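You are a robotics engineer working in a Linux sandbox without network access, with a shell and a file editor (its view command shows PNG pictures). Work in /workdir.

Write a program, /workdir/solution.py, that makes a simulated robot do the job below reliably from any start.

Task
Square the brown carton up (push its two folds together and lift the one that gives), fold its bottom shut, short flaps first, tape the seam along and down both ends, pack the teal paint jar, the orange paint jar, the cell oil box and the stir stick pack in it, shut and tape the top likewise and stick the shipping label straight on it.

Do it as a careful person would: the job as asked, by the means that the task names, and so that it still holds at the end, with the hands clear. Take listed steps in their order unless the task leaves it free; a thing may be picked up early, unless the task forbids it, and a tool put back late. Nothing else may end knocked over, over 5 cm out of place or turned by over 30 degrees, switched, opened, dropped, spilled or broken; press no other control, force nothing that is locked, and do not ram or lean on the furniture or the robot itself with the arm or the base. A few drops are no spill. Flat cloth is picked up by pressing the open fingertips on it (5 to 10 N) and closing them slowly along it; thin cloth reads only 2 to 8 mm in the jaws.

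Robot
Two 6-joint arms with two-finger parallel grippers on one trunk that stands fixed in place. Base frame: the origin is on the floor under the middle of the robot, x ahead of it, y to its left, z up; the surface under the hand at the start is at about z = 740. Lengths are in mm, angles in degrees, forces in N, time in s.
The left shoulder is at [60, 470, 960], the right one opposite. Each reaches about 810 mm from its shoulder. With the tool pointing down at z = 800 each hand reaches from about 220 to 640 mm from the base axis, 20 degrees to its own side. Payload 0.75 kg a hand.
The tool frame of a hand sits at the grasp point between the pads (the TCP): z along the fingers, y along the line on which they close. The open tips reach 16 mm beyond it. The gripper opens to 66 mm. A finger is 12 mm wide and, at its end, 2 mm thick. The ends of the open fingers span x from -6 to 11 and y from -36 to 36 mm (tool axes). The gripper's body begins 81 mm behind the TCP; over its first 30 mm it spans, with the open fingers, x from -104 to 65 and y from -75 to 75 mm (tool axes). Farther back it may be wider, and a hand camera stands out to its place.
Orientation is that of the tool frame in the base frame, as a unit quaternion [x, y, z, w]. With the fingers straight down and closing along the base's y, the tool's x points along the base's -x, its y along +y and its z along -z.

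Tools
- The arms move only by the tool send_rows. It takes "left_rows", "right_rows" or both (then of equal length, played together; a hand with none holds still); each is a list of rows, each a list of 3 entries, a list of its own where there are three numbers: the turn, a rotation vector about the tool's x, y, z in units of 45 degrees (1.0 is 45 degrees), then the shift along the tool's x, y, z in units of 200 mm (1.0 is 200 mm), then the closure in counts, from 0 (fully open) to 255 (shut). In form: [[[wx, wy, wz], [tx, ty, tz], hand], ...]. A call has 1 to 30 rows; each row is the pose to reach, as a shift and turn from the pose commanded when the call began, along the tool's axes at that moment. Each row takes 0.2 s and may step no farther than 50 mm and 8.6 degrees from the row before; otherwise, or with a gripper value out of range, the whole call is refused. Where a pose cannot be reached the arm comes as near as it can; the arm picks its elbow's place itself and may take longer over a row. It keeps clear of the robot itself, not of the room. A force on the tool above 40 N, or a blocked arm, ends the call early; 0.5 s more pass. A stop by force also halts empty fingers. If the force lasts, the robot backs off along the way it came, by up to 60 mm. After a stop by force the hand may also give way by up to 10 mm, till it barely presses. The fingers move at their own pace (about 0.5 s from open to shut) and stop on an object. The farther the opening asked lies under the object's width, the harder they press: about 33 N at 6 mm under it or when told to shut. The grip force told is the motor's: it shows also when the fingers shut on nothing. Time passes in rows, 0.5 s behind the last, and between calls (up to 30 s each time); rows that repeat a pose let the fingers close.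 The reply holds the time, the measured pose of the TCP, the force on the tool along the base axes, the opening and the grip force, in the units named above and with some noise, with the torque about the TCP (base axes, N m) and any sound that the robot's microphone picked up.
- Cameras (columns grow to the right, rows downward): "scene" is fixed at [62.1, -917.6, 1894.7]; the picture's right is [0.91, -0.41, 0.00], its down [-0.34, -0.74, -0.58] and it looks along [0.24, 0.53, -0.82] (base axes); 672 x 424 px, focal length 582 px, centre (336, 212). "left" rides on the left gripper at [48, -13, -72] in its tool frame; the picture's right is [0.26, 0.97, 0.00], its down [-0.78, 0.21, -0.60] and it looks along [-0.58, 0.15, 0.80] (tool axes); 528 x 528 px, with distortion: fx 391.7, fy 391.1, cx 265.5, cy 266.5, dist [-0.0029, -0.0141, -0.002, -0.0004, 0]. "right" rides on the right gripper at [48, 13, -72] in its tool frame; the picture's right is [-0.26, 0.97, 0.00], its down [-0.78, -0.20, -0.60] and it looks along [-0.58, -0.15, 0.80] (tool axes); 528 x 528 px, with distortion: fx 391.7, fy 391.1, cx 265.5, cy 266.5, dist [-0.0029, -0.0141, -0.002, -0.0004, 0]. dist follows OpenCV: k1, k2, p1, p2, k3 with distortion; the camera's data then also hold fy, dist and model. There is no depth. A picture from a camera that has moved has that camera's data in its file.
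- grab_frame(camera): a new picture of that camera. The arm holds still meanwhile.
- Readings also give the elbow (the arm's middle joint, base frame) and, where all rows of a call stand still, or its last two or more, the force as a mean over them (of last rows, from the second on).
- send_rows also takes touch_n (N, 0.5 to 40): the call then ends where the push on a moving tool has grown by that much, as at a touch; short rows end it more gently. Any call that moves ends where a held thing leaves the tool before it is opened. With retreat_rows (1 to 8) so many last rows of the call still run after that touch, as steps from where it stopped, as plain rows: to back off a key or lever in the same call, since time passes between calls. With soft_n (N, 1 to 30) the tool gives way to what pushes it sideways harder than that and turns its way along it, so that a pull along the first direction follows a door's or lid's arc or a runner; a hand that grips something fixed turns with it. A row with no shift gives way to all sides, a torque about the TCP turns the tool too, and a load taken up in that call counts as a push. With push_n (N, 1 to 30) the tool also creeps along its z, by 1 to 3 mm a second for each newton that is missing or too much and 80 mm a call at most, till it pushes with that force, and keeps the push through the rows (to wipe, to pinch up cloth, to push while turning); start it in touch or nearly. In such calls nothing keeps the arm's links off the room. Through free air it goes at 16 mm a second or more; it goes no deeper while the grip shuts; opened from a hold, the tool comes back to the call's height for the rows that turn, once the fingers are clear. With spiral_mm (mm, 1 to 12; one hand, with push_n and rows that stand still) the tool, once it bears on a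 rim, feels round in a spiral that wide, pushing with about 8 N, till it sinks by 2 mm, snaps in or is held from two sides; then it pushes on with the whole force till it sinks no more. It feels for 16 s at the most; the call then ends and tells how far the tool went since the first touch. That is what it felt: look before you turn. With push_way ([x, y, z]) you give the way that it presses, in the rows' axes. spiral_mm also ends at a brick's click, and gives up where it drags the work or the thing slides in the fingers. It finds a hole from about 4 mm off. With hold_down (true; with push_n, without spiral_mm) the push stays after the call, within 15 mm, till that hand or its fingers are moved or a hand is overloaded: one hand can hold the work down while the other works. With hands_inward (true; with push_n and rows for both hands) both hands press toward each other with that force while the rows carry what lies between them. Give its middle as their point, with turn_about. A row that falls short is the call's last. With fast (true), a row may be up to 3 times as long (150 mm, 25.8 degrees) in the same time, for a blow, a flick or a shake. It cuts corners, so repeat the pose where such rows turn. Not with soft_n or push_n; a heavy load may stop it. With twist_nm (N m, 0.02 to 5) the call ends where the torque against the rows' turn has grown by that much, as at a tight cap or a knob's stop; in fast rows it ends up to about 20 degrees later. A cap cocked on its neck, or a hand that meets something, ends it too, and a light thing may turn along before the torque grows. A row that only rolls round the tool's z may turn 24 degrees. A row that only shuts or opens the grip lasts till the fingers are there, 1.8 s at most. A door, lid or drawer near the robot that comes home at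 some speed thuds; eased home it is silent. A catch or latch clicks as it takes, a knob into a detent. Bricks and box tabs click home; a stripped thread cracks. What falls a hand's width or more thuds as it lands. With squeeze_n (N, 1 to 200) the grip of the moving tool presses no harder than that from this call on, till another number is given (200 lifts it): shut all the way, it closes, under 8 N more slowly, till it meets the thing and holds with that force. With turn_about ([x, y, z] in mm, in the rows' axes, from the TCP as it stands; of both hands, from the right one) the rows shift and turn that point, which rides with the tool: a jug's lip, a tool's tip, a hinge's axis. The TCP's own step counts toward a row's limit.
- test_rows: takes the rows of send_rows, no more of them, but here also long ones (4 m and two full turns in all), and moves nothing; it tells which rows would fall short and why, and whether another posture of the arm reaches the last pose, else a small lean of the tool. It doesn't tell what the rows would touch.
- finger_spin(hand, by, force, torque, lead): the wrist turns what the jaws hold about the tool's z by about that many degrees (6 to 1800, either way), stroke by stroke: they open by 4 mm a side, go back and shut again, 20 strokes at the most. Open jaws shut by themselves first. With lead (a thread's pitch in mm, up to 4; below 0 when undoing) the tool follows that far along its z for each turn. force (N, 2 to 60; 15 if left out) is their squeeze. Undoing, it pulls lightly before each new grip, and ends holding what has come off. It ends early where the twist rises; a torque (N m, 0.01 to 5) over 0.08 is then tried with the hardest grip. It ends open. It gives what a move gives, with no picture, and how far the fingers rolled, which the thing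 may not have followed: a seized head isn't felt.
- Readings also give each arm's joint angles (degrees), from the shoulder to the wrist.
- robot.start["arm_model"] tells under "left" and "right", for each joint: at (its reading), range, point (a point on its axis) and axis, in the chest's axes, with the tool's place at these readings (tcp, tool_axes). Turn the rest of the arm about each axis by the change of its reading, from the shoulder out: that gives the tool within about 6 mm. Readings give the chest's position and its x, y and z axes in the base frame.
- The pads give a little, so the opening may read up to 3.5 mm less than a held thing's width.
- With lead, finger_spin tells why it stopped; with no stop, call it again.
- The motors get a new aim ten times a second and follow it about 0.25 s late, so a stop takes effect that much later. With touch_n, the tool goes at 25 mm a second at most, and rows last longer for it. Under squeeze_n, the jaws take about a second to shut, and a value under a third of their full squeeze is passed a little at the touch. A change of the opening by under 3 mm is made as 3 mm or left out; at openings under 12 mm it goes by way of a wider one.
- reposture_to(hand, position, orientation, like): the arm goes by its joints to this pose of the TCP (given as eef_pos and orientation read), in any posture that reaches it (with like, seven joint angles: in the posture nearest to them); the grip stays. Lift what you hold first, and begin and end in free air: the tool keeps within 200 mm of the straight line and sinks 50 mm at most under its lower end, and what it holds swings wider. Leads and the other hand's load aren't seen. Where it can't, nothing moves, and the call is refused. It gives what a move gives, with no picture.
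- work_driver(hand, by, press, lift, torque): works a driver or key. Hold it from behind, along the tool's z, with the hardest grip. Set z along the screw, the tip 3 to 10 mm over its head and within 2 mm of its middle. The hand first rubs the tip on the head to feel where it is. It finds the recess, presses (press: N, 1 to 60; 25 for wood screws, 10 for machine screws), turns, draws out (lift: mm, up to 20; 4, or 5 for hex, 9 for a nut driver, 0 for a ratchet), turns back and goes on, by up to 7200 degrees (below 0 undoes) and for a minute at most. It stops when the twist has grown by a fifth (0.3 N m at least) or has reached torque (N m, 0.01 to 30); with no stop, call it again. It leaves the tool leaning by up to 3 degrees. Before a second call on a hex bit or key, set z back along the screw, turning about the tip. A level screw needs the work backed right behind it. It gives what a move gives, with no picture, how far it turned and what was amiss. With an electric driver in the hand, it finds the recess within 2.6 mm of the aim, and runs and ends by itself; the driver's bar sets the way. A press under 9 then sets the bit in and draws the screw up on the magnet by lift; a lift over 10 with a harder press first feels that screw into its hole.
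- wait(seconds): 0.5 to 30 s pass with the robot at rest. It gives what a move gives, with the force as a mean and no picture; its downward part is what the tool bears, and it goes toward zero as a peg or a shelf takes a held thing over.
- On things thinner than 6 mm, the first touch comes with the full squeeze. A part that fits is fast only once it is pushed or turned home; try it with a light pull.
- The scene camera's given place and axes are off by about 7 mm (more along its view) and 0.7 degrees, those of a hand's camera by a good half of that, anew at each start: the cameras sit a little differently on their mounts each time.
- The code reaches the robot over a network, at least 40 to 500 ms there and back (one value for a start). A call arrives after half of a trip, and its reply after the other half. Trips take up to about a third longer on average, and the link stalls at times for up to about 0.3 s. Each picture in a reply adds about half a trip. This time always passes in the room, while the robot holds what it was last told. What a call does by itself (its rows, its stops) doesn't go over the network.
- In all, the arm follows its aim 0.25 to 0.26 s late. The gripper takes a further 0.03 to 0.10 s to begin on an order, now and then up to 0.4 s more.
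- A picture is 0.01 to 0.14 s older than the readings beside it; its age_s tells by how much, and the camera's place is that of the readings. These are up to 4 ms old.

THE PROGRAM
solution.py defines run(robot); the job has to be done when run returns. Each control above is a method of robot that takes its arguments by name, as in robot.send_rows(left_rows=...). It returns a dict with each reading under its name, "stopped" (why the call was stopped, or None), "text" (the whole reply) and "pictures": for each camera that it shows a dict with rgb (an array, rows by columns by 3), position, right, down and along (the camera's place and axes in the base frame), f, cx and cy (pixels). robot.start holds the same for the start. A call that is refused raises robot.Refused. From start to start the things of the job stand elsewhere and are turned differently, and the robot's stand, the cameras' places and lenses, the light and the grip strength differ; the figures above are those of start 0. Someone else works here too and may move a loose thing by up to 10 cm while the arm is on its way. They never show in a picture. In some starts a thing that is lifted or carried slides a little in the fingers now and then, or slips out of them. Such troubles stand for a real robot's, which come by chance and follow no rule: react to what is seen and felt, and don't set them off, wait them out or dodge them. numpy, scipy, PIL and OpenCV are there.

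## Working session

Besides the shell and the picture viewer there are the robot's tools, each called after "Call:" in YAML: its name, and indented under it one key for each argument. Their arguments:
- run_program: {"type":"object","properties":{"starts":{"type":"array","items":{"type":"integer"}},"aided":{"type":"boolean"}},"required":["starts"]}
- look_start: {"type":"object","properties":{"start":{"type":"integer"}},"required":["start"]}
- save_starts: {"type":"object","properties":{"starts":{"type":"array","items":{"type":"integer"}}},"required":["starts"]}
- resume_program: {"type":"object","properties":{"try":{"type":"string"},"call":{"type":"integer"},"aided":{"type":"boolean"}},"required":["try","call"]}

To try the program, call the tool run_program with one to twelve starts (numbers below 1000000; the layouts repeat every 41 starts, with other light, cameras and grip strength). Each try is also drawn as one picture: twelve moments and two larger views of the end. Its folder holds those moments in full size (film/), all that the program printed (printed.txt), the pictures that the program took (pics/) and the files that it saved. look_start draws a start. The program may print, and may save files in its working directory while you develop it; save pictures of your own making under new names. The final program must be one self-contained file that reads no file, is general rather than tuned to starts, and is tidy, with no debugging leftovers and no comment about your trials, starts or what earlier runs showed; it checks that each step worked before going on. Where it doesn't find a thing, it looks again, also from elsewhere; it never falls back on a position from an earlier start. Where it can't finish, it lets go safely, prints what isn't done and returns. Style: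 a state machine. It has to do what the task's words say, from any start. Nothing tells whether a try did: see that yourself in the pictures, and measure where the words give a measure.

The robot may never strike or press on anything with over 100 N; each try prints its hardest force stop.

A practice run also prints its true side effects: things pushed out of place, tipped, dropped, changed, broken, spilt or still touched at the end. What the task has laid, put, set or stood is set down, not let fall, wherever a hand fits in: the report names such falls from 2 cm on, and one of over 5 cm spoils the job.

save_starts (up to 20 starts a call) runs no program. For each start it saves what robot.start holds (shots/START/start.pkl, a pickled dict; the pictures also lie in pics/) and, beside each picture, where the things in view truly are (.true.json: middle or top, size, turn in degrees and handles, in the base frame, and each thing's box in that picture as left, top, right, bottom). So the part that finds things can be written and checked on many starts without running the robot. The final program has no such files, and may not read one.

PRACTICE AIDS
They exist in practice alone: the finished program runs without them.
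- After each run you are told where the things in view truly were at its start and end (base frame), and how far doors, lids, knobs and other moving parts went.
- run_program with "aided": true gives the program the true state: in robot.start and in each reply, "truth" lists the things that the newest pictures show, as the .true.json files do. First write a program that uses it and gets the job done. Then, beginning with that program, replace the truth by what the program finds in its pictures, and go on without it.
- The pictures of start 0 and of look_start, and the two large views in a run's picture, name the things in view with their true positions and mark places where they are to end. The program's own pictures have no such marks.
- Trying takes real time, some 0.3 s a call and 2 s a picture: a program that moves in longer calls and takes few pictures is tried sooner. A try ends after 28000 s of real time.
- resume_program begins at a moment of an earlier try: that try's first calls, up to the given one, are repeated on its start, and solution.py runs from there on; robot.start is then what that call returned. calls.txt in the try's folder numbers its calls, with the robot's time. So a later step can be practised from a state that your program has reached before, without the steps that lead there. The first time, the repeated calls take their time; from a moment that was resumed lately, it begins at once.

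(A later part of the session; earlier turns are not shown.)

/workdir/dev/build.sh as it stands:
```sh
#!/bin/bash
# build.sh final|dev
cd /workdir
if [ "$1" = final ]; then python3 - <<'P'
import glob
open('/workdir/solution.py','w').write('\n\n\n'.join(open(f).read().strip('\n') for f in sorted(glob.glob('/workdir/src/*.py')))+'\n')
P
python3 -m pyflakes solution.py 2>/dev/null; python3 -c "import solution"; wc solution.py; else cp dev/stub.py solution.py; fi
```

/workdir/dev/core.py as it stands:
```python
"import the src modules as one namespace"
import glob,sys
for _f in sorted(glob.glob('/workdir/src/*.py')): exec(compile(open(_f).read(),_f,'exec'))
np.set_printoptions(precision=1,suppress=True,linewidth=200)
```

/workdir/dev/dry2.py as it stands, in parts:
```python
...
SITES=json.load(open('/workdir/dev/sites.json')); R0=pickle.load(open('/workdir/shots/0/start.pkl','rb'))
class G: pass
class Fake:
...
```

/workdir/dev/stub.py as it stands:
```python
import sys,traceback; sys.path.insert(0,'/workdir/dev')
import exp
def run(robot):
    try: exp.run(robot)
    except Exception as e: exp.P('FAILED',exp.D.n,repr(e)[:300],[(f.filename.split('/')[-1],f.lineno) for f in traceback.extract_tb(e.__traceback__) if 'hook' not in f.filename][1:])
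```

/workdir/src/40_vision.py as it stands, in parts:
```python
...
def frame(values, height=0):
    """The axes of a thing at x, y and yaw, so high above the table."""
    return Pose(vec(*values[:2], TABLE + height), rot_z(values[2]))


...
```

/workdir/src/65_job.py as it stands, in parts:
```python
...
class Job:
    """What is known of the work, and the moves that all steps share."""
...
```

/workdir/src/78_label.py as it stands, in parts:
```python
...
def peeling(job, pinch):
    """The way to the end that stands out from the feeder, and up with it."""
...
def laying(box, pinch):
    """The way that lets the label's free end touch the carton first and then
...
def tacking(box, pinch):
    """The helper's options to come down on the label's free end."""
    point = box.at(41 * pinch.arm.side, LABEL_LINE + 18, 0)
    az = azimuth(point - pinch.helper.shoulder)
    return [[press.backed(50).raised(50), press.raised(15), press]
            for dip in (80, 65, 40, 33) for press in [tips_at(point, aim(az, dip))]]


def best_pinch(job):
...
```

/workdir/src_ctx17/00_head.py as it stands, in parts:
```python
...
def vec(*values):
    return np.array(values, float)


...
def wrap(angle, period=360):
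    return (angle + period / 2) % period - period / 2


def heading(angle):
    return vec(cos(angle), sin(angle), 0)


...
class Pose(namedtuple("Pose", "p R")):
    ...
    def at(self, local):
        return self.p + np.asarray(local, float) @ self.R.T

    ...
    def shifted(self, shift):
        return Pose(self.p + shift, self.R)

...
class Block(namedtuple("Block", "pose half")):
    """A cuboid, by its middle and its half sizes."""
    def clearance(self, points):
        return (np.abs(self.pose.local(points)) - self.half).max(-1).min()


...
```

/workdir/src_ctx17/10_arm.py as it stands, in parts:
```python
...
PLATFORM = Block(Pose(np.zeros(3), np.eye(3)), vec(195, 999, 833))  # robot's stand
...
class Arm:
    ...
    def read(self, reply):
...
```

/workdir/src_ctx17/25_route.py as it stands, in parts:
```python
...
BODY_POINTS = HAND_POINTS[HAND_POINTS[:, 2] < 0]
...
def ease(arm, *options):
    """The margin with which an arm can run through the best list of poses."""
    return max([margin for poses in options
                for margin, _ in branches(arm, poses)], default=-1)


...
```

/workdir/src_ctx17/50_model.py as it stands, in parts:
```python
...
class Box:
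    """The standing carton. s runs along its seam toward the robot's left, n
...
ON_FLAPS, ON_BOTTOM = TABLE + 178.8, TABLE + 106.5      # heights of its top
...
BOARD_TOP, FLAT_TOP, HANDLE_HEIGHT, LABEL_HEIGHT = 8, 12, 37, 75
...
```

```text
truly, parts that move: brown carton left bottom flap turns from 90 (shut) to 0 (open) degrees: 0 at the start, 0 to 157.8 on the way, 89.7 at the end; brown carton front bottom flap turns from 90 (shut) to 0 (open) degrees: 0 at the start, -2.1 to 90.5 on the way, 90 at the end; brown carton left wall turns from 90 (shut) to 0 (open) degrees: 2 at the start, 2 to 135 on the way, 89.7 at the end; brown carton back bottom flap turns from 90 (shut) to 0 (open) degrees: 0 at the start, -16.7 to 90.5 on the way, 90 at the end; brown carton right bottom flap turns from 90 (shut) to 0 (open) degrees: -0 at the start, -0 to 168.5 on the way, 89.7 at the end; brown carton back wall turns from 90 (shut) to 0 (open) degrees: 178 at the start, 45 to 178 on the way, 90.3 at the end; brown carton left top flap turns from 90 (shut) to 0 (open) degrees: 0 at the start, 0 to 158.7 on the way, 91.4 at the end; brown carton front top flap turns from 90 (shut) to 0 (open) degrees: 0 at the start, -1.8 to 90.5 on the way, 90.4 at the end
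stick label: a pose was out of reach
stick label: the label is not to be seen
stick label: the label is not to be seen
stick label: the label is not to be seen
stick label: the label is not to be seen
stick label: the label is not to be seen
not done: stick label, press label, restore board

start 222: the program ran to its end; ended at 1824 s after 979 calls; force stops 0; side effects: none; picture: runs/143_start222/film.png
truly, at the start (base frame, mm): brown carton middle [446.0, -241.0, 742.0], turned -112.0 degrees; teal paint jar middle [429.0, 70.0, 769.0], turned -79.0 degrees; brown carton inside top [405.0, -224.0, 818.0], turned -112.0 degrees; orange paint jar middle [449.0, -28.0, 769.0], turned -79.0 degrees; cell oil box middle [328.0, 65.0, 766.0], turned -79.0 degrees; stir stick pack middle [349.0, -36.0, 761.0], turned -79.0 degrees; shipping label middle [582.0, -40.0, 815.0], turned -69.0 degrees; brown carton left bottom flap middle [379.0, -181.0, 748.0], turned to 0.0 degrees (shut 90.0, open 0.0); brown carton front bottom flap middle [364.0, -207.0, 742.0], turned to 0.0 degrees (shut 90.0, open 0.0); brown carton left wall middle [457.0, -213.0, 748.0], turned to 2.0 degrees (shut 90.0, open 0.0); brown carton back bottom flap middle [307.0, -346.0, 751.0], turned to 0.0 degrees (shut 90.0, open 0.0); order board middle [385.0, 10.0, 744.0], turned -79.0 degrees; brown carton back wall middle [389.0, -380.0, 751.0], turned to 178.0 degrees (shut 90.0, open 0.0); brown carton right bottom flap middle [299.0, -375.0, 744.0], turned to -0.0 degrees (shut 90.0, open 0.0); brown carton left top flap middle [536.0, -245.0, 748.0], turned to 0.0 degrees (shut 90.0, open 0.0); brown carton right wall middle [377.0, -408.0, 744.0], turned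 to 2.0 degrees (shut 90.0, open 0.0)
truly, at the end (base frame, mm): brown carton middle [402.0, -222.0, 792.0], turned -39.0 degrees; shipping label middle [377.0, -259.0, 845.0], turned 49.0 degrees; brown carton right top flap middle [408.0, -325.0, 837.0], turned to 92.5 degrees (shut 90.0, open 0.0); brown carton back top flap middle [330.0, -312.0, 843.0], turned to 90.4 degrees (shut 90.0, open 0.0); brown carton front top flap middle [378.0, -251.0, 843.0], turned to 90.5 degrees (shut 90.0, open 0.0); brown carton right wall middle [437.0, -349.0, 792.0], turned to 89.7 degrees (shut 90.0, open 0.0); brown carton back wall middle [306.0, -342.0, 792.0], turned to 90.3 degrees (shut 90.0, open 0.0); brown carton left top flap middle [301.0, -238.0, 837.0], turned to 92.7 degrees (shut 90.0, open 0.0); red tape gun middle [452.0, -644.0, 777.0], turned 20.0 degrees; brown carton left wall middle [271.0, -215.0, 792.0], turned to 89.7 degrees (shut 90.0, open 0.0); tape gun board middle [453.0, -656.0, 744.0], turned -74.0 degrees
truly, parts that move: brown carton left bottom flap turns from 90 (shut) to 0 (open) degrees: 0 at the start, 0 to 161 on the way, 89.7 at the end; brown carton front bottom flap turns from 90 (shut) to 0 (open) degrees: 0 at the start, -2 to 90.7 on the way, 90 at the end; brown carton left wall turns from 90 (shut) to 0 (open) degrees: 2 at the start, 2 to 135 on the way, 89.7 at the end; brown carton back bottom flap turns from 90 (shut) to 0 (open) degrees: 0 at the start, -20.6 to 90.7 on the way, 90 at the end; brown carton back wall turns from 90 (shut) to 0 (open) degrees: 178 at the start, 45 to 178 on the way, 90.3 at the end; brown carton right bottom flap turns from 90 (shut) to 0 (open) degrees: -0 at the start, -0 to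 167.5 on the way, 89.7 at the end; brown carton left top flap turns from 90 (shut) to 0 (open) degrees: 0 at the start, 0 to 161.3 on the way, 92.7 at the end; brown carton right wall turns from 90 (shut) to 0 (open) degrees: 2 at the start, 2 to 135 on the way, 89.7 at the end

start 223: the program ran to its end; ended at 1671 s after 957 calls; force stops 0; side effects: none; picture: runs/143_start223/film.png
truly, at the start (base frame, mm): brown carton middle [467.0, -206.0, 742.0], turned -98.0 degrees; teal paint jar middle [495.0, 137.0, 769.0], turned -99.0 degrees; brown carton inside top [423.0, -199.0, 818.0], turned -98.0 degrees; orange paint jar middle [479.0, 38.0, 769.0], turned -99.0 degrees; cell oil box middle [399.0, 168.0, 766.0], turned -99.0 degrees; stir stick pack middle [382.0, 66.0, 761.0], turned -99.0 degrees; shipping label middle [593.0, 88.0, 815.0], turned -91.0 degrees; order board middle [433.0, 96.0, 744.0], turned -99.0 degrees; brown carton left bottom flap middle [387.0, -163.0, 748.0], turned to 0.0 degrees (shut 90.0, open 0.0); brown carton front bottom flap middle [379.0, -193.0, 742.0], turned to 0.0 degrees (shut 90.0, open 0.0); brown carton left wall middle [471.0, -176.0, 748.0], turned to 2.0 degrees (shut 90.0, open 0.0); brown carton back bottom flap middle [357.0, -341.0, 751.0], turned to 0.0 degrees (shut 90.0, open 0.0); label feeder middle [619.0, 87.0, 777.0], turned -91.0 degrees; brown carton right bottom flap middle [357.0, -371.0, 744.0], turned to -0.0 degrees (shut 90.0, open 0.0); brown carton back wall middle [445.0, -354.0, 751.0], turned to 178.0 degrees (shut 90.0, open 0.0); brown carton left top flap middle [556.0, -188.0, 748.0], turned to 0.0 degrees (shut 90.0, open 0.0)
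truly, at the end (base frame, mm): brown carton middle [457.0, -107.0, 792.0], turned -40.0 degrees; shipping label middle [432.0, -139.0, 845.0], turned -130.0 degrees; brown carton back top flap middle [386.0, -198.0, 843.0], turned to 90.3 degrees (shut 90.0, open 0.0); brown carton back wall middle [362.0, -228.0, 792.0], turned to 91.6 degrees (shut 90.0, open 0.0); red tape gun middle [513.0, -613.0, 777.0], turned -16.0 degrees; brown carton right wall middle [491.0, -236.0, 792.0], turned to 88.4 degrees (shut 90.0, open 0.0); tape gun board middle [503.0, -618.0, 744.0], turned -109.0 degrees; brown carton front top flap middle [433.0, -136.0, 843.0], turned to 90.3 degrees (shut 90.0, open 0.0)
truly, parts that move: brown carton left bottom flap turns from 90 (shut) to 0 (open) degrees: 0 at the start, 0 to 159.3 on the way, 89.7 at the end; brown carton front bottom flap turns from 90 (shut) to 0 (open) degrees: 0 at the start, -2.6 to 90.4 on the way, 90 at the end; brown carton left wall turns from 90 (shut) to 0 (open) degrees: 2 at the start, 2 to 135 on the way, 88.4 at the end; brown carton back bottom flap turns from 90 (shut) to 0 (open) degrees: 0 at the start, -17.4 to 90.4 on the way, 90 at the end; brown carton right bottom flap turns from 90 (shut) to 0 (open) degrees: -0 at the start, -0 to 167.3 on the way, 89.7 at the end; brown carton back wall turns from 90 (shut) to 0 (open) degrees: 178 at the start, 45 to 178 on the way, 91.6 at the end; brown carton left top flap turns from 90 (shut) to 0 (open) degrees: 0 at the start, 0 to 157.1 on the way, 90.3 at the end; brown carton right wall turns from 90 (shut) to 0 (open) degrees: 2 at the start, 2 to 135 on the way, 88.4 at the end

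start 224: the program ran to its end; ended at 1773 s after 929 calls; force stops 0; side effects: none; picture: runs/143_start224/film.png
truly, at the start (base frame, mm): teal paint jar middle [314.0, 132.0, 769.0], turned -2.0 degrees; brown carton inside top [359.0, -246.0, 818.0], turned -57.0 degrees; orange paint jar middle [414.0, 129.0, 769.0], turned -2.0 degrees; cell oil box middle [297.0, 33.0, 766.0], turned -2.0 degrees; stir stick pack middle [399.0, 30.0, 761.0], turned -2.0 degrees; shipping label middle [569.0, 5.0, 815.0], turned -77.0 degrees; order board middle [363.0, 76.0, 744.0], turned -2.0 degrees; brown carton left bottom flap middle [309.0, -243.0, 748.0], turned to 0.0 degrees (shut 90.0, open 0.0); brown carton left wall middle [380.0, -197.0, 748.0], turned to 2.0 degrees (shut 90.0, open 0.0); brown carton front bottom flap middle [322.0, -271.0, 742.0], turned to 0.0 degrees (shut 90.0, open 0.0); label feeder middle [594.0, 11.0, 777.0], turned -77.0 degrees; brown carton left top flap middle [451.0, -150.0, 748.0], turned to 0.0 degrees (shut 90.0, open 0.0); brown carton back bottom flap middle [404.0, -396.0, 751.0], turned to 0.0 degrees (shut 90.0, open 0.0); rumpled yellow t-shirt middle [607.0, 233.0, 776.0], its own corners (two of the hem, then the upper outer ends) [[607.0, 313.0, 742.0], [618.0, 240.0, 742.0], [515.0, 186.0, 741.0], [690.0, 288.0, 741.0]], the middle of its top edge [594.0, 151.0, 745.0], 19% lying open; brown carton front top flap middle [471.0, -173.0, 742.0], turned to 0.0 degrees (shut 90.0, open 0.0); brown carton back wall middle [479.0, -347.0, 751.0], turned to 178.0 degrees (shut 90.0, open 0.0)
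truly, at the end (base frame, mm): brown carton middle [406.0, -113.0, 792.0], turned -38.0 degrees; shipping label middle [382.0, -143.0, 845.0], turned -128.0 degrees; red tape gun middle [443.0, -592.0, 777.0], turned 26.0 degrees; brown carton right top flap middle [413.0, -216.0, 835.0], turned to 95.6 degrees (shut 90.0, open 0.0); brown carton back top flap middle [335.0, -204.0, 843.0], turned to 90.6 degrees (shut 90.0, open 0.0); tape gun board middle [445.0, -600.0, 744.0], turned -66.0 degrees; brown carton back wall middle [311.0, -234.0, 792.0], turned to 90.2 degrees (shut 90.0, open 0.0); brown carton right wall middle [443.0, -239.0, 792.0], turned to 89.8 degrees (shut 90.0, open 0.0); brown carton front top flap middle [382.0, -143.0, 843.0], turned to 90.7 degrees (shut 90.0, open 0.0)
truly, parts that move: brown carton left bottom flap turns from 90 (shut) to 0 (open) degrees: 0 at the start, 0 to 157.1 on the way, 89.7 at the end; brown carton left wall turns from 90 (shut) to 0 (open) degrees: 2 at the start, 2 to 135 on the way, 89.8 at the end; brown carton front bottom flap turns from 90 (shut) to 0 (open) degrees: 0 at the start, -2.3 to 90.7 on the way, 90 at the end; brown carton left top flap turns from 90 (shut) to 0 (open) degrees: 0 at the start, 0 to 162.8 on the way, 95.6 at the end; brown carton back bottom flap turns from 90 (shut) to 0 (open) degrees: 0 at the start, -17.5 to 90.7 on the way, 90 at the end; brown carton front top flap turns from 90 (shut) to 0 (open) degrees: 0 at the start, -1.7 to 90.7 on the way, 90.7 at the end; brown carton back wall turns from 90 (shut) to 0 (open) degrees: 178 at the start, 45 to 178 on the way, 90.2 at the end; brown carton back top flap turns from 90 (shut) to 0 (open) degrees: 0 at the start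, -1.5 to 90.7 on the way, 90.6 at the end

start 225: the program ran to its end; ended at 1875 s after 1036 calls; force stops 0; side effects: none; picture: runs/143_start225/film.png
truly, at the start (base frame, mm): brown carton middle [410.0, -280.0, 742.0], turned -92.0 degrees; teal paint jar middle [440.0, 47.0, 769.0], turned -70.0 degrees; brown carton inside top [366.0, -278.0, 818.0], turned -92.0 degrees; orange paint jar middle [474.0, -47.0, 769.0], turned -70.0 degrees; cell oil box middle [341.0, 27.0, 766.0], turned -70.0 degrees; stir stick pack middle [375.0, -70.0, 761.0], turned -70.0 degrees; shipping label middle [614.0, -68.0, 815.0], turned -59.0 degrees; brown carton back wall middle [405.0, -430.0, 751.0], turned to 178.0 degrees (shut 90.0, open 0.0); brown carton left wall middle [412.0, -250.0, 748.0], turned to 2.0 degrees (shut 90.0, open 0.0); brown carton front bottom flap middle [322.0, -277.0, 742.0], turned to 0.0 degrees (shut 90.0, open 0.0); brown carton left bottom flap middle [327.0, -247.0, 748.0], turned to 0.0 degrees (shut 90.0, open 0.0); brown carton back bottom flap middle [316.0, -427.0, 751.0], turned to 0.0 degrees (shut 90.0, open 0.0); brown carton front top flap middle [499.0, -283.0, 742.0], turned to 0.0 degrees (shut 90.0, open 0.0); brown carton left top flap middle [496.0, -253.0, 748.0], turned to 0.0 degrees (shut 90.0, open 0.0); brown carton back top flap middle [494.0, -433.0, 751.0], turned to 0.0 degrees (shut 90.0, open 0.0); order board middle [405.0, -19.0, 744.0], turned -70.0 degrees
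truly, at the end (base frame, mm): brown carton middle [420.0, -239.0, 792.0], turned -42.0 degrees; shipping label middle [391.0, -275.0, 845.0], turned 48.0 degrees; brown carton back top flap middle [343.0, -325.0, 843.0], turned to 90.5 degrees (shut 90.0, open 0.0); brown carton front top flap middle [394.0, -267.0, 843.0], turned to 90.5 degrees (shut 90.0, open 0.0); brown carton left top flap middle [318.0, -249.0, 837.0], turned to 92.9 degrees (shut 90.0, open 0.0); brown carton left wall middle [290.0, -224.0, 792.0], turned to 89.3 degrees (shut 90.0, open 0.0); red tape gun middle [514.0, -670.0, 777.0], turned -16.0 degrees
truly, parts that move: brown carton back wall turns from 90 (shut) to 0 (open) degrees: 178 at the start, 45 to 178 on the way, 90.7 at the end; brown carton left wall turns from 90 (shut) to 0 (open) degrees: 2 at the start, 2 to 135 on the way, 89.3 at the end; brown carton front bottom flap turns from 90 (shut) to 0 (open) degrees: 0 at the start, -2.2 to 90.6 on the way, 90 at the end; brown carton left bottom flap turns from 90 (shut) to 0 (open) degrees: 0 at the start, 0 to 158.3 on the way, 89.7 at the end; brown carton back bottom flap turns from 90 (shut) to 0 (open) degrees: 0 at the start, -18.8 to 90.6 on the way, 90 at the end; brown carton front top flap turns from 90 (shut) to 0 (open) degrees: 0 at the start, -1.7 to 90.6 on the way, 90.5 at the end; brown carton left top flap turns from 90 (shut) to 0 (open) degrees: 0 at the start, 0 to 161.6 on the way, 92.9 at the end; brown carton back top flap turns from 90 (shut) to 0 (open) degrees: 0 at the start, -1 to 90.5 on the way, 90.5 at the end
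stick label: the carton cannot be brought to its place

start 226: the program ran to its end; ended at 1540 s after 899 calls; force stops 0; side effects: none; picture: runs/143_start226/film.png
truly, at the start (base frame, mm): brown carton middle [341.0, -152.0, 742.0], turned -71.0 degrees; teal paint jar middle [418.0, 189.0, 769.0], turned -106.0 degrees; brown carton inside top [299.0, -167.0, 818.0], turned -71.0 degrees; orange paint jar middle [391.0, 93.0, 769.0], turned -106.0 degrees; cell oil box middle [326.0, 231.0, 766.0], turned -106.0 degrees; stir stick pack middle [298.0, 132.0, 761.0], turned -106.0 degrees; shipping label middle [565.0, 13.0, 815.0], turned -122.0 degrees; brown carton left wall middle [332.0, -124.0, 748.0], turned to 2.0 degrees (shut 90.0, open 0.0); brown carton left bottom flap middle [251.0, -152.0, 748.0], turned to 0.0 degrees (shut 90.0, open 0.0); brown carton left top flap middle [412.0, -96.0, 748.0], turned to 0.0 degrees (shut 90.0, open 0.0); brown carton front bottom flap middle [257.0, -181.0, 742.0], turned to 0.0 degrees (shut 90.0, open 0.0); brown carton front top flap middle [425.0, -124.0, 742.0], turned to 0.0 degrees (shut 90.0, open 0.0); order board middle [352.0, 156.0, 744.0], turned -106.0 degrees; brown carton back wall middle [390.0, -294.0, 751.0], turned to 178.0 degrees (shut 90.0, open 0.0); brown carton back bottom flap middle [306.0, -323.0, 751.0], turned to 0.0 degrees (shut 90.0, open 0.0); brown carton back top flap middle [474.0, -265.0, 751.0], turned to 0.0 degrees (shut 90.0, open 0.0)
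truly, at the end (base frame, mm): brown carton middle [407.0, -107.0, 792.0], turned -40.0 degrees; shipping label middle [383.0, -140.0, 845.0], turned -129.0 degrees; brown carton right top flap middle [412.0, -212.0, 839.0], turned to 90.3 degrees (shut 90.0, open 0.0); red tape gun middle [453.0, -605.0, 777.0], turned -14.0 degrees; brown carton back top flap middle [336.0, -198.0, 843.0], turned to 90.3 degrees (shut 90.0, open 0.0); brown carton right wall middle [441.0, -236.0, 792.0], turned to 88.4 degrees (shut 90.0, open 0.0); tape gun board middle [447.0, -612.0, 744.0], turned -107.0 degrees; brown carton back wall middle [312.0, -227.0, 792.0], turned to 91.6 degrees (shut 90.0, open 0.0); brown carton front top flap middle [383.0, -136.0, 843.0], turned to 90.3 degrees (shut 90.0, open 0.0)
truly, parts that move: brown carton left wall turns from 90 (shut) to 0 (open) degrees: 2 at the start, 2 to 135 on the way, 88.4 at the end; brown carton left bottom flap turns from 90 (shut) to 0 (open) degrees: 0 at the start, 0 to 159.4 on the way, 89.7 at the end; brown carton left top flap turns from 90 (shut) to 0 (open) degrees: 0 at the start, 0 to 162.3 on the way, 90 at the end; brown carton front bottom flap turns from 90 (shut) to 0 (open) degrees: 0 at the start, -2.2 to 90.4 on the way, 90 at the end; brown carton front top flap turns from 90 (shut) to 0 (open) degrees: 0 at the start, -1.6 to 90.4 on the way, 90.3 at the end; brown carton back wall turns from 90 (shut) to 0 (open) degrees: 178 at the start, 45 to 178 on the way, 91.6 at the end; brown carton back bottom flap turns from 90 (shut) to 0 (open) degrees: 0 at the start, -17.1 to 90.5 on the way, 90 at the end; brown carton back top flap turns from 90 (shut) to 0 (open) degrees: 0 at the start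, -1.6 to 90.4 on the way, 90.3 at the end
```

```bash
cd /workdir; cp solution.py dev/final_143.py; ls runs/143_start221 runs/143_start221/pics | head -20; ls runs/143_start221/pics | wc -l; grep -n 'reposture' runs/143_start221/calls.txt | cut -c1-250; head -3 runs/143_start221/calls.txt | cut -c1-250
```

```text
runs/143_start221:
calls.txt
film
film.png
pics
printed.txt
solution.py

runs/143_start221/pics:
000_left.json
000_left.png
000_right.json
000_right.png
000_scene.json
000_scene.png
003_scene.json
003_scene.png
005_scene.json
005_scene.png
007_left.json
492
1:1 0.8 s reposture_to
2:2 1.5 s reposture_to
71:71 139.1 s reposture_to
72:72 139.8 s reposture_to
899:899 1490.7 s reposture_to
900:900 1491.5 s reposture_to
1 0.8 s reposture_to
2 1.5 s reposture_to
3 1.6 s grab_frame
```

```bash
cd /workdir && sed -n 872,912p runs/143_start221/calls.txt | tr '\n' ';'; ls runs/143_start221/pics | grep png | awk -F_ '$1>870 && $1<925' | tr '\n' ' '; grep -h SHORT runs/1[2-4]*/log.txt | cut -c1-260 | head -8; dev/build.sh dev
```

```text
872 1441.4 s send_rows;873 1441.5 s grab_frame;874 1441.5 s grab_frame;875 1445.4 s send_rows;876 1448.0 s send_rows;877 1448.0 s grab_frame;878 1448.1 s grab_frame;879 1451.9 s send_rows;880 1451.9 s grab_frame;881 1452.0 s grab_frame;882 1454.2 s send_rows;883 1456.1 s send_rows;884 1457.5 s send_rows;885 1459.8 s send_rows;886 1463.0 s send_rows;887 1466.3 s send_rows;888 1467.3 s send_rows;889 1467.3 s grab_frame;890 1467.4 s grab_frame;891 1472.2 s send_rows;892 1476.0 s send_rows;893 1478.1 s send_rows;894 1480.1 s send_rows;895 1481.4 s send_rows;896 1485.2 s send_rows;897 1487.7 s send_rows;898 1489.7 s send_rows;899 1490.7 s reposture_to;900 1491.5 s reposture_to;901 1492.6 s send_rows;902 1493.9 s send_rows;903 1497.7 s send_rows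;904 1499.5 s send_rows;905 1503.2 s send_rows;906 1508.1 s send_rows;907 1508.1 s grab_frame;908 1511.7 s send_rows;909 1511.7 s grab_frame;910 1511.8 s grab_frame;911 1515.5 s send_rows;912 1518.0 s send_rows;889_left.png 892_right.png 893_scene.png 895_left.png 897_right.png 899_left.png 901_right.png 902_scene.png 912_left.png 914_right.png 915_scene.png 918_left.png 919_scene.png 921_left.png 922_scene.png     SHORT 390 ["left hand out of reach, approached as far as the arm can: row 6 (row 6: the arm would meet the robot's body; short by 12.0 mm and 2.0 degrees)"]
```

Call:
run_program:
  starts: [221,225]
  aided: true

```text
start 221: the program ran to its end; ended at 1602 s after 964 calls; force stops 0; side effects: none; picture: runs/144_start221/film.png
truly, at the start (base frame, mm): brown carton middle [468.0, -153.0, 742.0], turned -79.0 degrees; teal paint jar middle [484.0, 148.0, 769.0], turned -104.0 degrees; brown carton inside top [424.0, -161.0, 818.0], turned -79.0 degrees; orange paint jar middle [460.0, 51.0, 769.0], turned -104.0 degrees; cell oil box middle [391.0, 187.0, 766.0], turned -104.0 degrees; stir stick pack middle [366.0, 87.0, 761.0], turned -104.0 degrees; shipping label middle [603.0, 58.0, 815.0], turned -96.0 degrees; brown carton left bottom flap middle [378.0, -139.0, 748.0], turned to 0.0 degrees (shut 90.0, open 0.0); brown carton front bottom flap middle [380.0, -170.0, 742.0], turned to 0.0 degrees (shut 90.0, open 0.0); order board middle [419.0, 113.0, 744.0], turned -104.0 degrees; brown carton left wall middle [462.0, -123.0, 748.0], turned to 2.0 degrees (shut 90.0, open 0.0); brown carton back bottom flap middle [409.0, -317.0, 751.0], turned to 0.0 degrees (shut 90.0, open 0.0); brown carton right bottom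 flap middle [419.0, -346.0, 744.0], turned to -0.0 degrees (shut 90.0, open 0.0); brown carton back wall middle [496.0, -300.0, 751.0], turned to 178.0 degrees (shut 90.0, open 0.0); brown carton left top flap middle [545.0, -107.0, 748.0], turned to 0.0 degrees (shut 90.0, open 0.0); brown carton front top flap middle [555.0, -136.0, 742.0], turned to 0.0 degrees (shut 90.0, open 0.0)
truly, at the end (base frame, mm): brown carton middle [457.0, -107.0, 792.0], turned -39.0 degrees; shipping label middle [429.0, -144.0, 845.0], turned -129.0 degrees; brown carton back top flap middle [385.0, -198.0, 843.0], turned to 90.5 degrees (shut 90.0, open 0.0); brown carton right top flap middle [463.0, -210.0, 836.0], turned to 94.6 degrees (shut 90.0, open 0.0); red tape gun middle [525.0, -525.0, 777.0], turned 15.0 degrees; brown carton back wall middle [361.0, -228.0, 792.0], turned to 90.2 degrees (shut 90.0, open 0.0); tape gun board middle [520.0, -532.0, 744.0], turned -78.0 degrees; brown carton right wall middle [493.0, -234.0, 792.0], turned to 89.8 degrees (shut 90.0, open 0.0); brown carton front top flap middle [433.0, -137.0, 843.0], turned to 90.6 degrees (shut 90.0, open 0.0); brown carton left top flap middle [356.0, -124.0, 837.0], turned to 93.7 degrees (shut 90.0, open 0.0)
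truly, parts that move: brown carton left bottom flap turns from 90 (shut) to 0 (open) degrees: 0 at the start, 0 to 159.7 on the way, 89.7 at the end; brown carton front bottom flap turns from 90 (shut) to 0 (open) degrees: 0 at the start, -2.5 to 90.5 on the way, 90 at the end; brown carton left wall turns from 90 (shut) to 0 (open) degrees: 2 at the start, 2 to 135 on the way, 89.8 at the end; brown carton back bottom flap turns from 90 (shut) to 0 (open) degrees: 0 at the start, -17.4 to 90.5 on the way, 90 at the end; brown carton right bottom flap turns from 90 (shut) to 0 (open) degrees: -0 at the start, -0 to 168.4 on the way, 89.7 at the end; brown carton back wall turns from 90 (shut) to 0 (open) degrees: 178 at the start, 45 to 178 on the way, 90.2 at the end; brown carton left top flap turns from 90 (shut) to 0 (open) degrees: 0 at the start, 0 to 155.6 on the way, 93.7 at the end; brown carton front top flap turns from 90 (shut) to 0 (open) degrees: 0 at the start, -1.9 to 90.6 on the way, 90.6 at the end

start 225: the program ran to its end; ended at 1783 s after 989 calls; force stops 0; side effects: none; picture: runs/144_start225/film.png
truly, at the start (base frame, mm): brown carton middle [410.0, -280.0, 742.0], turned -92.0 degrees; teal paint jar middle [440.0, 47.0, 769.0], turned -70.0 degrees; brown carton inside top [366.0, -278.0, 818.0], turned -92.0 degrees; orange paint jar middle [474.0, -47.0, 769.0], turned -70.0 degrees; cell oil box middle [341.0, 27.0, 766.0], turned -70.0 degrees; stir stick pack middle [375.0, -70.0, 761.0], turned -70.0 degrees; shipping label middle [614.0, -68.0, 815.0], turned -59.0 degrees; brown carton back wall middle [405.0, -430.0, 751.0], turned to 178.0 degrees (shut 90.0, open 0.0); brown carton left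 wall middle [412.0, -250.0, 748.0], turned to 2.0 degrees (shut 90.0, open 0.0); brown carton front bottom flap middle [322.0, -277.0, 742.0], turned to 0.0 degrees (shut 90.0, open 0.0); brown carton left bottom flap middle [327.0, -247.0, 748.0], turned to 0.0 degrees (shut 90.0, open 0.0); brown carton back bottom flap middle [316.0, -427.0, 751.0], turned to 0.0 degrees (shut 90.0, open 0.0); brown carton front top flap middle [499.0, -283.0, 742.0], turned to 0.0 degrees (shut 90.0, open 0.0); brown carton left top flap middle [496.0, -253.0, 748.0], turned to 0.0 degrees (shut 90.0, open 0.0); brown carton back top flap middle [494.0, -433.0, 751.0], turned to 0.0 degrees (shut 90.0, open 0.0); order board middle [405.0, -19.0, 744.0], turned -70.0 degrees
truly, at the end (base frame, mm): brown carton middle [430.0, -243.0, 792.0], turned -48.0 degrees; shipping label middle [397.0, -272.0, 845.0], turned 41.0 degrees; brown carton back top flap middle [343.0, -319.0, 843.0], turned to 90.4 degrees (shut 90.0, open 0.0); brown carton front top flap middle [402.0, -268.0, 843.0], turned to 90.4 degrees (shut 90.0, open 0.0); brown carton back wall middle [315.0, -345.0, 792.0], turned to 89.6 degrees (shut 90.0, open 0.0); brown carton left top flap middle [327.0, -243.0, 838.0], turned to 91.4 degrees (shut 90.0, open 0.0); brown carton left wall middle [301.0, -214.0, 792.0], turned to 90.4 degrees (shut 90.0, open 0.0); red tape gun middle [517.0, -669.0, 777.0], turned -17.0 degrees
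truly, parts that move: brown carton back wall turns from 90 (shut) to 0 (open) degrees: 178 at the start, 45 to 178 on the way, 89.6 at the end; brown carton left wall turns from 90 (shut) to 0 (open) degrees: 2 at the start, 2 to 135 on the way, 90.4 at the end; brown carton front bottom flap turns from 90 (shut) to 0 (open) degrees: 0 at the start, -2.1 to 90.5 on the way, 90 at the end; brown carton left bottom flap turns from 90 (shut) to 0 (open) degrees: 0 at the start, 0 to 163.1 on the way, 89.7 at the end; brown carton back bottom flap turns from 90 (shut) to 0 (open) degrees: 0 at the start, -16.7 to 90.5 on the way, 90 at the end; brown carton front top flap turns from 90 (shut) to 0 (open) degrees: 0 at the start, -1.5 to 90.5 on the way, 90.4 at the end; brown carton left top flap turns from 90 (shut) to 0 (open) degrees: 0 at the start, 0 to 158.7 on the way, 91.4 at the end; brown carton back top flap turns from 90 (shut) to 0 (open) degrees: 0 at the start, -2 to 90.5 on the way, 90.4 at the end
```

```bash
cd /workdir && cat > solution.py <<'E'
def run(robot):
    print(robot.start["text"][:1500])
E
grep -A45 '== stick label' runs/144_start221/log.txt | cut -c1-130 | sed -n 8,32p;  grep -A75 '== stick label' runs/144_start225/log.txt | grep -E 'loc|TROUB' | cut -c1-130
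```

```text
#860 r [399 -105 858] e[0 -1 0] F[-5 -6 2] g0 W89 T:94,94,90,90
#861 r [398 -107 846] e[-1 -3 -1] F[-3 -2 21] g0 W89 T:94,94,90,90
#862 r [398 -107 846] e[-1 -3 -1] F[-8 -3 20] g0 W89 T:94,94,90,90
#863 r [413 -172 846] e[5 -12 -1] F[5 9 11] g0 W89 T:94,94,90,90
#864 r [412 -172 846] e[4 -12 -1] F[5 1 11] g0 W89 T:94,94,90,90
#865 r [407 -162 946] e[-1 -2 0] F[2 1 -5] g0 W89 T:94,94,90,90
#866 l [258 52 1035] e[3 1 1] F[-2 7 -1] g66 W89 T:94,94,90,90
#868 r [254 -250 1109] e[0 0 0] F[5 4 2] g66 W89 T:94,94,90,90
  loc #870 carton q78 [413 -169 141 -3 89 89]  W89 T:94,94,90,90
#871 r [369 -470 1117] e[-1 -1 -1] F[6 1 5] g66 W89 T:94,94,90,90
#872 l [467 138 939] e[-3 1 0] F[-6 5 0] g66 W89 T:94,94,90,90
  loc #874 label q92 [605 59 -5] d[0 2 1] 
#875 l [529 67 873] e[-1 2 -1] F[0 2 4] g24 W89 B:-,-,90,- T:94,94,90,90
  con #877 label q80 [606 59 -5] d[0 2 1] 
#878 l [534 63 816] e[0 -1 2] F[-4 4 6] g24 W89 T:94,94,90,90
#879 l [535 62 816] e[0 -2 3] F[-2 2 3] g24 W89 T:94,94,90,90
#880 l [564 61 814] e[0 0 0] F[-6 5 4] g24 W89 T:94,94,90,90
#881 l [566 59 818] e[2 -2 4] F[-6 4 7] g2 W89 T:94,94,90,90
#882 l [555 65 837] e[0 3 -2] F[6 -6 -7] g0 W89 T:94,94,90,90
#883 l [534 67 924] e[-1 3 -4] F[4 -4 -6] g0 W89 T:94,94,90,90
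#884 l [414 -128 932] e[2 2 3] F[-5 9 2] g0 W89 T:94,94,90,90
#885 l [412 -131 930] e[0 -1 1] F[-2 4 3] g0 W89 T:94,94,90,90
  con #887 carton q45 [415 -167 142 -4 89 89]  
#888 l [400 -121 853] e[-1 -1 1] F[0 0 5] g0 W89 T:94,94,90,90
#889 r [467 -163 947] e[-3 -2 1] F[-8 -6 -1] g0 W89 T:93,94,90,90
  loc #860 carton q74 [395 -102 144 2 88 88]  W90 T:91,92,90,90
  loc #874 carton q76 [363 -275 132 0 89 89] d[-3 1 0] W90 T:91,92,90,90
  loc #878 label q88 [612 -70 31] d[2 -2 0] 
  loc #903 carton q73 [364 -275 132 1 87 89]  W90 T:91,92,90,90
  loc #906 label  q93 [389 -255 131]  
  loc #909 carton q73 [364 -276 132 1 87 89]  W90 T:91,92,90,90
  loc #912 label  q93 [389 -255 131]  
  loc #938 carton q73 [364 -275 132 1 87 89]  W90 T:91,92,90,90
  loc #941 label  q93 [389 -255 131]  
```

Call:
resume_program:
  try: "143_start221"
  call: 898

```text
start 221: the program ran to its end; ended at 1490 s after 0 calls; force stops 0; side effects: order board was pushed out of place; picture: runs/145_start221/film.png
truly, at the start (base frame, mm): brown carton middle [468.0, -153.0, 742.0], turned -79.0 degrees; teal paint jar middle [484.0, 148.0, 769.0], turned -104.0 degrees; brown carton inside top [424.0, -161.0, 818.0], turned -79.0 degrees; orange paint jar middle [460.0, 51.0, 769.0], turned -104.0 degrees; cell oil box middle [391.0, 187.0, 766.0], turned -104.0 degrees; stir stick pack middle [366.0, 87.0, 761.0], turned -104.0 degrees; shipping label middle [603.0, 58.0, 815.0], turned -96.0 degrees; brown carton left bottom flap middle [378.0, -139.0, 748.0], turned to 0.0 degrees (shut 90.0, open 0.0); brown carton front bottom flap middle [380.0, -170.0, 742.0], turned to 0.0 degrees (shut 90.0, open 0.0); order board middle [419.0, 113.0, 744.0],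 turned -104.0 degrees; brown carton left wall middle [462.0, -123.0, 748.0], turned to 2.0 degrees (shut 90.0, open 0.0); brown carton back bottom flap middle [409.0, -317.0, 751.0], turned to 0.0 degrees (shut 90.0, open 0.0); brown carton right bottom flap middle [419.0, -346.0, 744.0], turned to -0.0 degrees (shut 90.0, open 0.0); brown carton back wall middle [496.0, -300.0, 751.0], turned to 178.0 degrees (shut 90.0, open 0.0); brown carton left top flap middle [545.0, -107.0, 748.0], turned to 0.0 degrees (shut 90.0, open 0.0); brown carton front top flap middle [555.0, -136.0, 742.0], turned to 0.0 degrees (shut 90.0, open 0.0)
truly, at the end (base frame, mm): brown carton middle [454.0, -103.0, 792.0], turned -37.0 degrees; teal paint jar middle [449.0, -138.0, 767.0], turned -53.0 degrees; orange paint jar middle [402.0, -193.0, 766.0], turned 125.0 degrees; cell oil box middle [393.0, -189.0, 805.0], turned 143.0 degrees; stir stick pack middle [387.0, -125.0, 760.0], turned -128.0 degrees; shipping label middle [429.0, -140.0, 846.0], turned -128.0 degrees; brown carton front top flap middle [431.0, -133.0, 843.0], turned to 90.4 degrees (shut 90.0, open 0.0); brown carton right top flap middle [462.0, -206.0, 838.0], turned to 92.0 degrees (shut 90.0, open 0.0); brown carton back top flap middle [384.0, -195.0, 843.0], turned to 90.4 degrees (shut 90.0, open 0.0); brown carton right wall middle [492.0, -229.0, 792.0], turned to 89.7 degrees (shut 90.0, open 0.0); brown carton back wall middle [361.0, -225.0, 792.0], turned to 90.3 degrees (shut 90.0, open 0.0); brown carton front bottom flap middle [431.0, -133.0, 742.0], turned to 90.0 degrees (shut 90.0, open 0.0); brown carton left wall middle [323.0, -99.0, 792.0], turned to 89.7 degrees (shut 90.0, open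 0.0); brown carton left bottom flap middle [353.0, -122.0, 745.0], turned to 89.7 degrees (shut 90.0, open 0.0); label feeder middle [628.0, 56.0, 777.0], turned -96.0 degrees; order board middle [423.0, 199.0, 744.0], turned -106.0 degrees
truly, parts that move: brown carton left bottom flap turns from 90 (shut) to 0 (open) degrees: 0 at the start, 0 to 157.8 on the way, 89.7 at the end; brown carton front bottom flap turns from 90 (shut) to 0 (open) degrees: 0 at the start, -2.1 to 90.5 on the way, 90 at the end; brown carton left wall turns from 90 (shut) to 0 (open) degrees: 2 at the start, 2 to 135 on the way, 89.7 at the end; brown carton back bottom flap turns from 90 (shut) to 0 (open) degrees: 0 at the start, -16.7 to 90.5 on the way, 90 at the end; brown carton right bottom flap turns from 90 (shut) to 0 (open) degrees: -0 at the start, -0 to 168.5 on the way, 89.7 at the end; brown carton back wall turns from 90 (shut) to 0 (open) degrees: 178 at the start, 45 to 178 on the way, 90.3 at the end; brown carton left top flap turns from 90 (shut) to 0 (open) degrees: 0 at the start, 0 to 158.7 on the way, 91.4 at the end; brown carton front top flap turns from 90 (shut) to 0 (open) degrees: 0 at the start, -1.8 to 90.5 on the way, 90.4 at the end
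t: 1489.7
left_eef_pos: [432.0, 36.0, 978.1]
left_orientation: [-0.151, 0.854, -0.429, 0.254]
left_ft_force: [6.3, -6.3, -4.3]
left_ft_torque: [-0.06, -0.1, 0.01]
left_finger_gap: 10.2
left_finger_force: 0.0
left_joint angles: [49.4, 16.2, 0.0, 104.4, -2.1, -0.4, 71.5]
left_elbow: [152.0, 363.2, 1231.1]
left hand out of reach, approached as far as the arm can: row 6 (row 6: the arm can't take that pose from this posture; short by 35.0 mm and 5.0 degrees)
right_eef_pos: [460.2, -164.2, 963.1]
right_orientation: [-0.304, 0.95, 0.049, 0.048]
right_ft_force: [0.7, 1.2, -4.1]
right_ft_torque: [0.16, -0.15, -0.04]
right_finger_gap: 0.0
right_finger_force: 21.5
right_joint angles: [35.9, 25.4, 0.0, 73.1, 3.8, 74.5, -0.3]
right_elbow: [208.2, -363.0, 1204.8]
left joints allow a turn about the tool's z of: [360.0, -180.0]
chest position: [-0.0, 0.0, 959.9]
chest axes: [[1.0, 0.0, 0.0], [0.0, 1.0, 0.0], [0.0, 0.0, 1.0]]
```

```bash
cd /workdir && dev/build.sh dev; python3 - <<'E'
import glob,re,numpy as np
for f in sorted(glob.glob('runs/1[34]*/log.txt')):
    s=open(f).read()
    if '== stick label' not in s: continue
    s=s.split('== stick label',1)[1].split(' label q')[0]
    L=[list(map(int,m.split()))[:3] for m in re.findall(r'loc #\d+ carton q[\d,]+ \[([^\]]*)\]',s)]
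    if len(L)>2 or (len(L)==2 and abs(L[1][1]-L[0][1])>80): print(f[5:-8],L)
E
for d in runs/14[1-4]_*; do echo -n "${d##*start}:$(grep reposture $d/calls.txt | awk '$1>75{printf $1" "}') "; done
```

```text
133_start121 [[357, -108, 143], [354, -281, 140]]
133_start128 [[355, -106, 142], [352, -281, 141]]
133_start140 [[350, -110, 141], [355, -282, 139]]
133_start143 [[394, -109, 142], [361, -278, 142]]
133_start147 [[346, -122, 141], [352, -280, 140]]
133_start150 [[353, -108, 141], [357, -226, 137]]
133_start161 [[403, -105, 144], [371, -296, 143]]
136_start135 [[344, -114, 142], [355, -226, 140]]
137_start145 [[347, -109, 142], [354, -223, 138]]
141_start157 [[354, -108, 142], [358, -224, 141]]
142_start162 [[357, -102, 143], [354, -278, 138]]
142_start169 [[355, -111, 142], [353, -278, 137]]
144_start225 [[395, -102, 144], [363, -275, 132]]
144:605 606  148: 151: 152: 153: 154: 155: 156: 157: 158: 159: 160:304 305  162: 163: 164: 165: 166: 167: 168: 169: 170: 171: 172: 173: 215: 216: 217: 218: 219: 220: 221:899 900  222: 223: 224: 225: 226: 221: 225: 
```

```bash
cd /workdir/dev && cat > lm.py <<'E'
from dry2 import *
def merit(job,pinch):
    box = pinch.place
    poses = peeling(job, pinch) + laying(box, pinch)
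    return ease(pinch.arm, poses), ease(pinch.helper, *tacking(box, pinch)), box.block.clearance(poses[1].at(BODY_POINTS))
def go(s):
    S=SITES[s]; G.calls=G.pics=0; G.low={}; j=G.job=Job(Fake()); label=j.seen['label']=vec(*S['label']); label[2]=wrap(label[2],180)
    feeder = frame(label).shifted(15 * heading(label[2]))
    for arm in j.rig.arms: arm.obstacles=[PLATFORM, Block(feeder, vec(72, 59, LABEL_HEIGHT))]
    j.spot=vec(np.clip(max(S['e']+12,228)+122,350,415),-120,740); p=best_pinch(j)
    return f'{s} {p.arm.name[0]} {p.off} {I(p.place.centre[:2])} '+' '.join(I(merit(j,p._replace(place=Box(*p.place.centre[:2],a,ON_BOTTOM)))) for a in (118,124,130,140,150,156))
import multiprocessing as mp
with mp.Pool(2) as p:
    for l in p.imap(go,[5,17,20,24,38,39,0,2,3,9,12,22,27,30,31,34]): print(l,flush=True)
E
python3 lm.py
```

```text
multiprocessing.pool.RemoteTraceback: 
"""
Traceback (most recent call last):
  File "/workdir/dev/lm.py", line 11, in go
    return f'{s} {p.arm.name[0]} {p.off} {I(p.place.centre[:2])} '+' '.join(I(merit(j,p._replace(place=Box(*p.place.centre[:2],a,ON_BOTTOM)))) for a in (118,124,130,140,150,156))
                                          ^
NameError: name 'I' is not defined
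"""

The above exception was the direct cause of the following exception:

Traceback (most recent call last):
  File "/workdir/dev/lm.py", line 14, in <module>
    for l in p.imap(go,[5,17,20,24,38,39,0,2,3,9,12,22,27,30,31,34]): print(l,flush=True)
             ~~~~~~^^^^^^^^^^^^^^^^^^^^^^^^^^^^^^^^^^^^^^^^^^^^^^^^^
NameError: name 'I' is not defined
```

```bash
cd /workdir/dev && sed -i "1a def I(v): return '['+' '.join('%d'%round(x) for x in v)+']'" lm.py && python3 lm.py
```

```text
5 r -30 [350 -275] [8 8 23] [8 10 35] [8 11 33] [8 12 54] [4 13 72] [0 12 80]
17 r -30 [350 -275] [9 8 23] [9 10 36] [9 11 48] [9 12 64] [4 13 68] [0 12 81]
20 r -40 [371 -275] [10 6 19] [10 7 27] [10 8 35] [10 10 44] [9 11 42] [5 11 51]
24 r -30 [350 -275] [7 8 19] [7 10 15] [7 11 27] [7 12 43] [4 13 55] [0 12 59]
38 r -40 [362 -290] [12 2 29] [12 4 41] [12 5 41] [12 7 25] [8 8 44] [4 9 55]
39 r -30 [350 -275] [13 8 35] [13 10 38] [13 11 51] [11 12 38] [4 13 39] [0 12 51]
0 l -20 [357 -160] [21 45 42] [21 44 48] [21 44 60] [21 42 83] [21 42 98] [12 41 104]
2 l -20 [350 -160] [17 46 51] [17 45 63] [17 44 79] [17 43 96] [17 42 105] [5 42 107]
3 l -20 [411 -160] [9 38 56] [19 37 58] [19 36 60] [17 35 80] [20 35 104] [20 36 116]
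9 l -40 [357 -160] [3 45 24] [8 44 24] [15 44 24] [20 42 40] [20 42 59] [20 41 65]
12 l -40 [354 -220] [-1 48 24] [-1 49 27] [4 49 31] [15 49 43] [15 48 64] [15 48 74]
22 l -30 [381 -220] [-1 48 25] [-1 47 23] [7 46 31] [12 45 42] [12 45 61] [12 45 71]
27 l -40 [354 -220] [-1 48 8] [-1 49 8] [4 49 18] [7 49 32] [7 48 41] [7 48 45]
30 l -20 [415 -160] [8 37 36] [16 37 36] [16 36 33] [16 35 54] [16 36 73] [16 36 82]
31 l -40 [369 -160] [1 44 14] [6 43 18] [13 42 26] [15 41 45] [15 40 55] [15 40 58]
34 l -30 [351 -220] [-1 48 9] [5 49 14] [9 49 19] [9 49 40] [9 49 50] [9 48 53]
```

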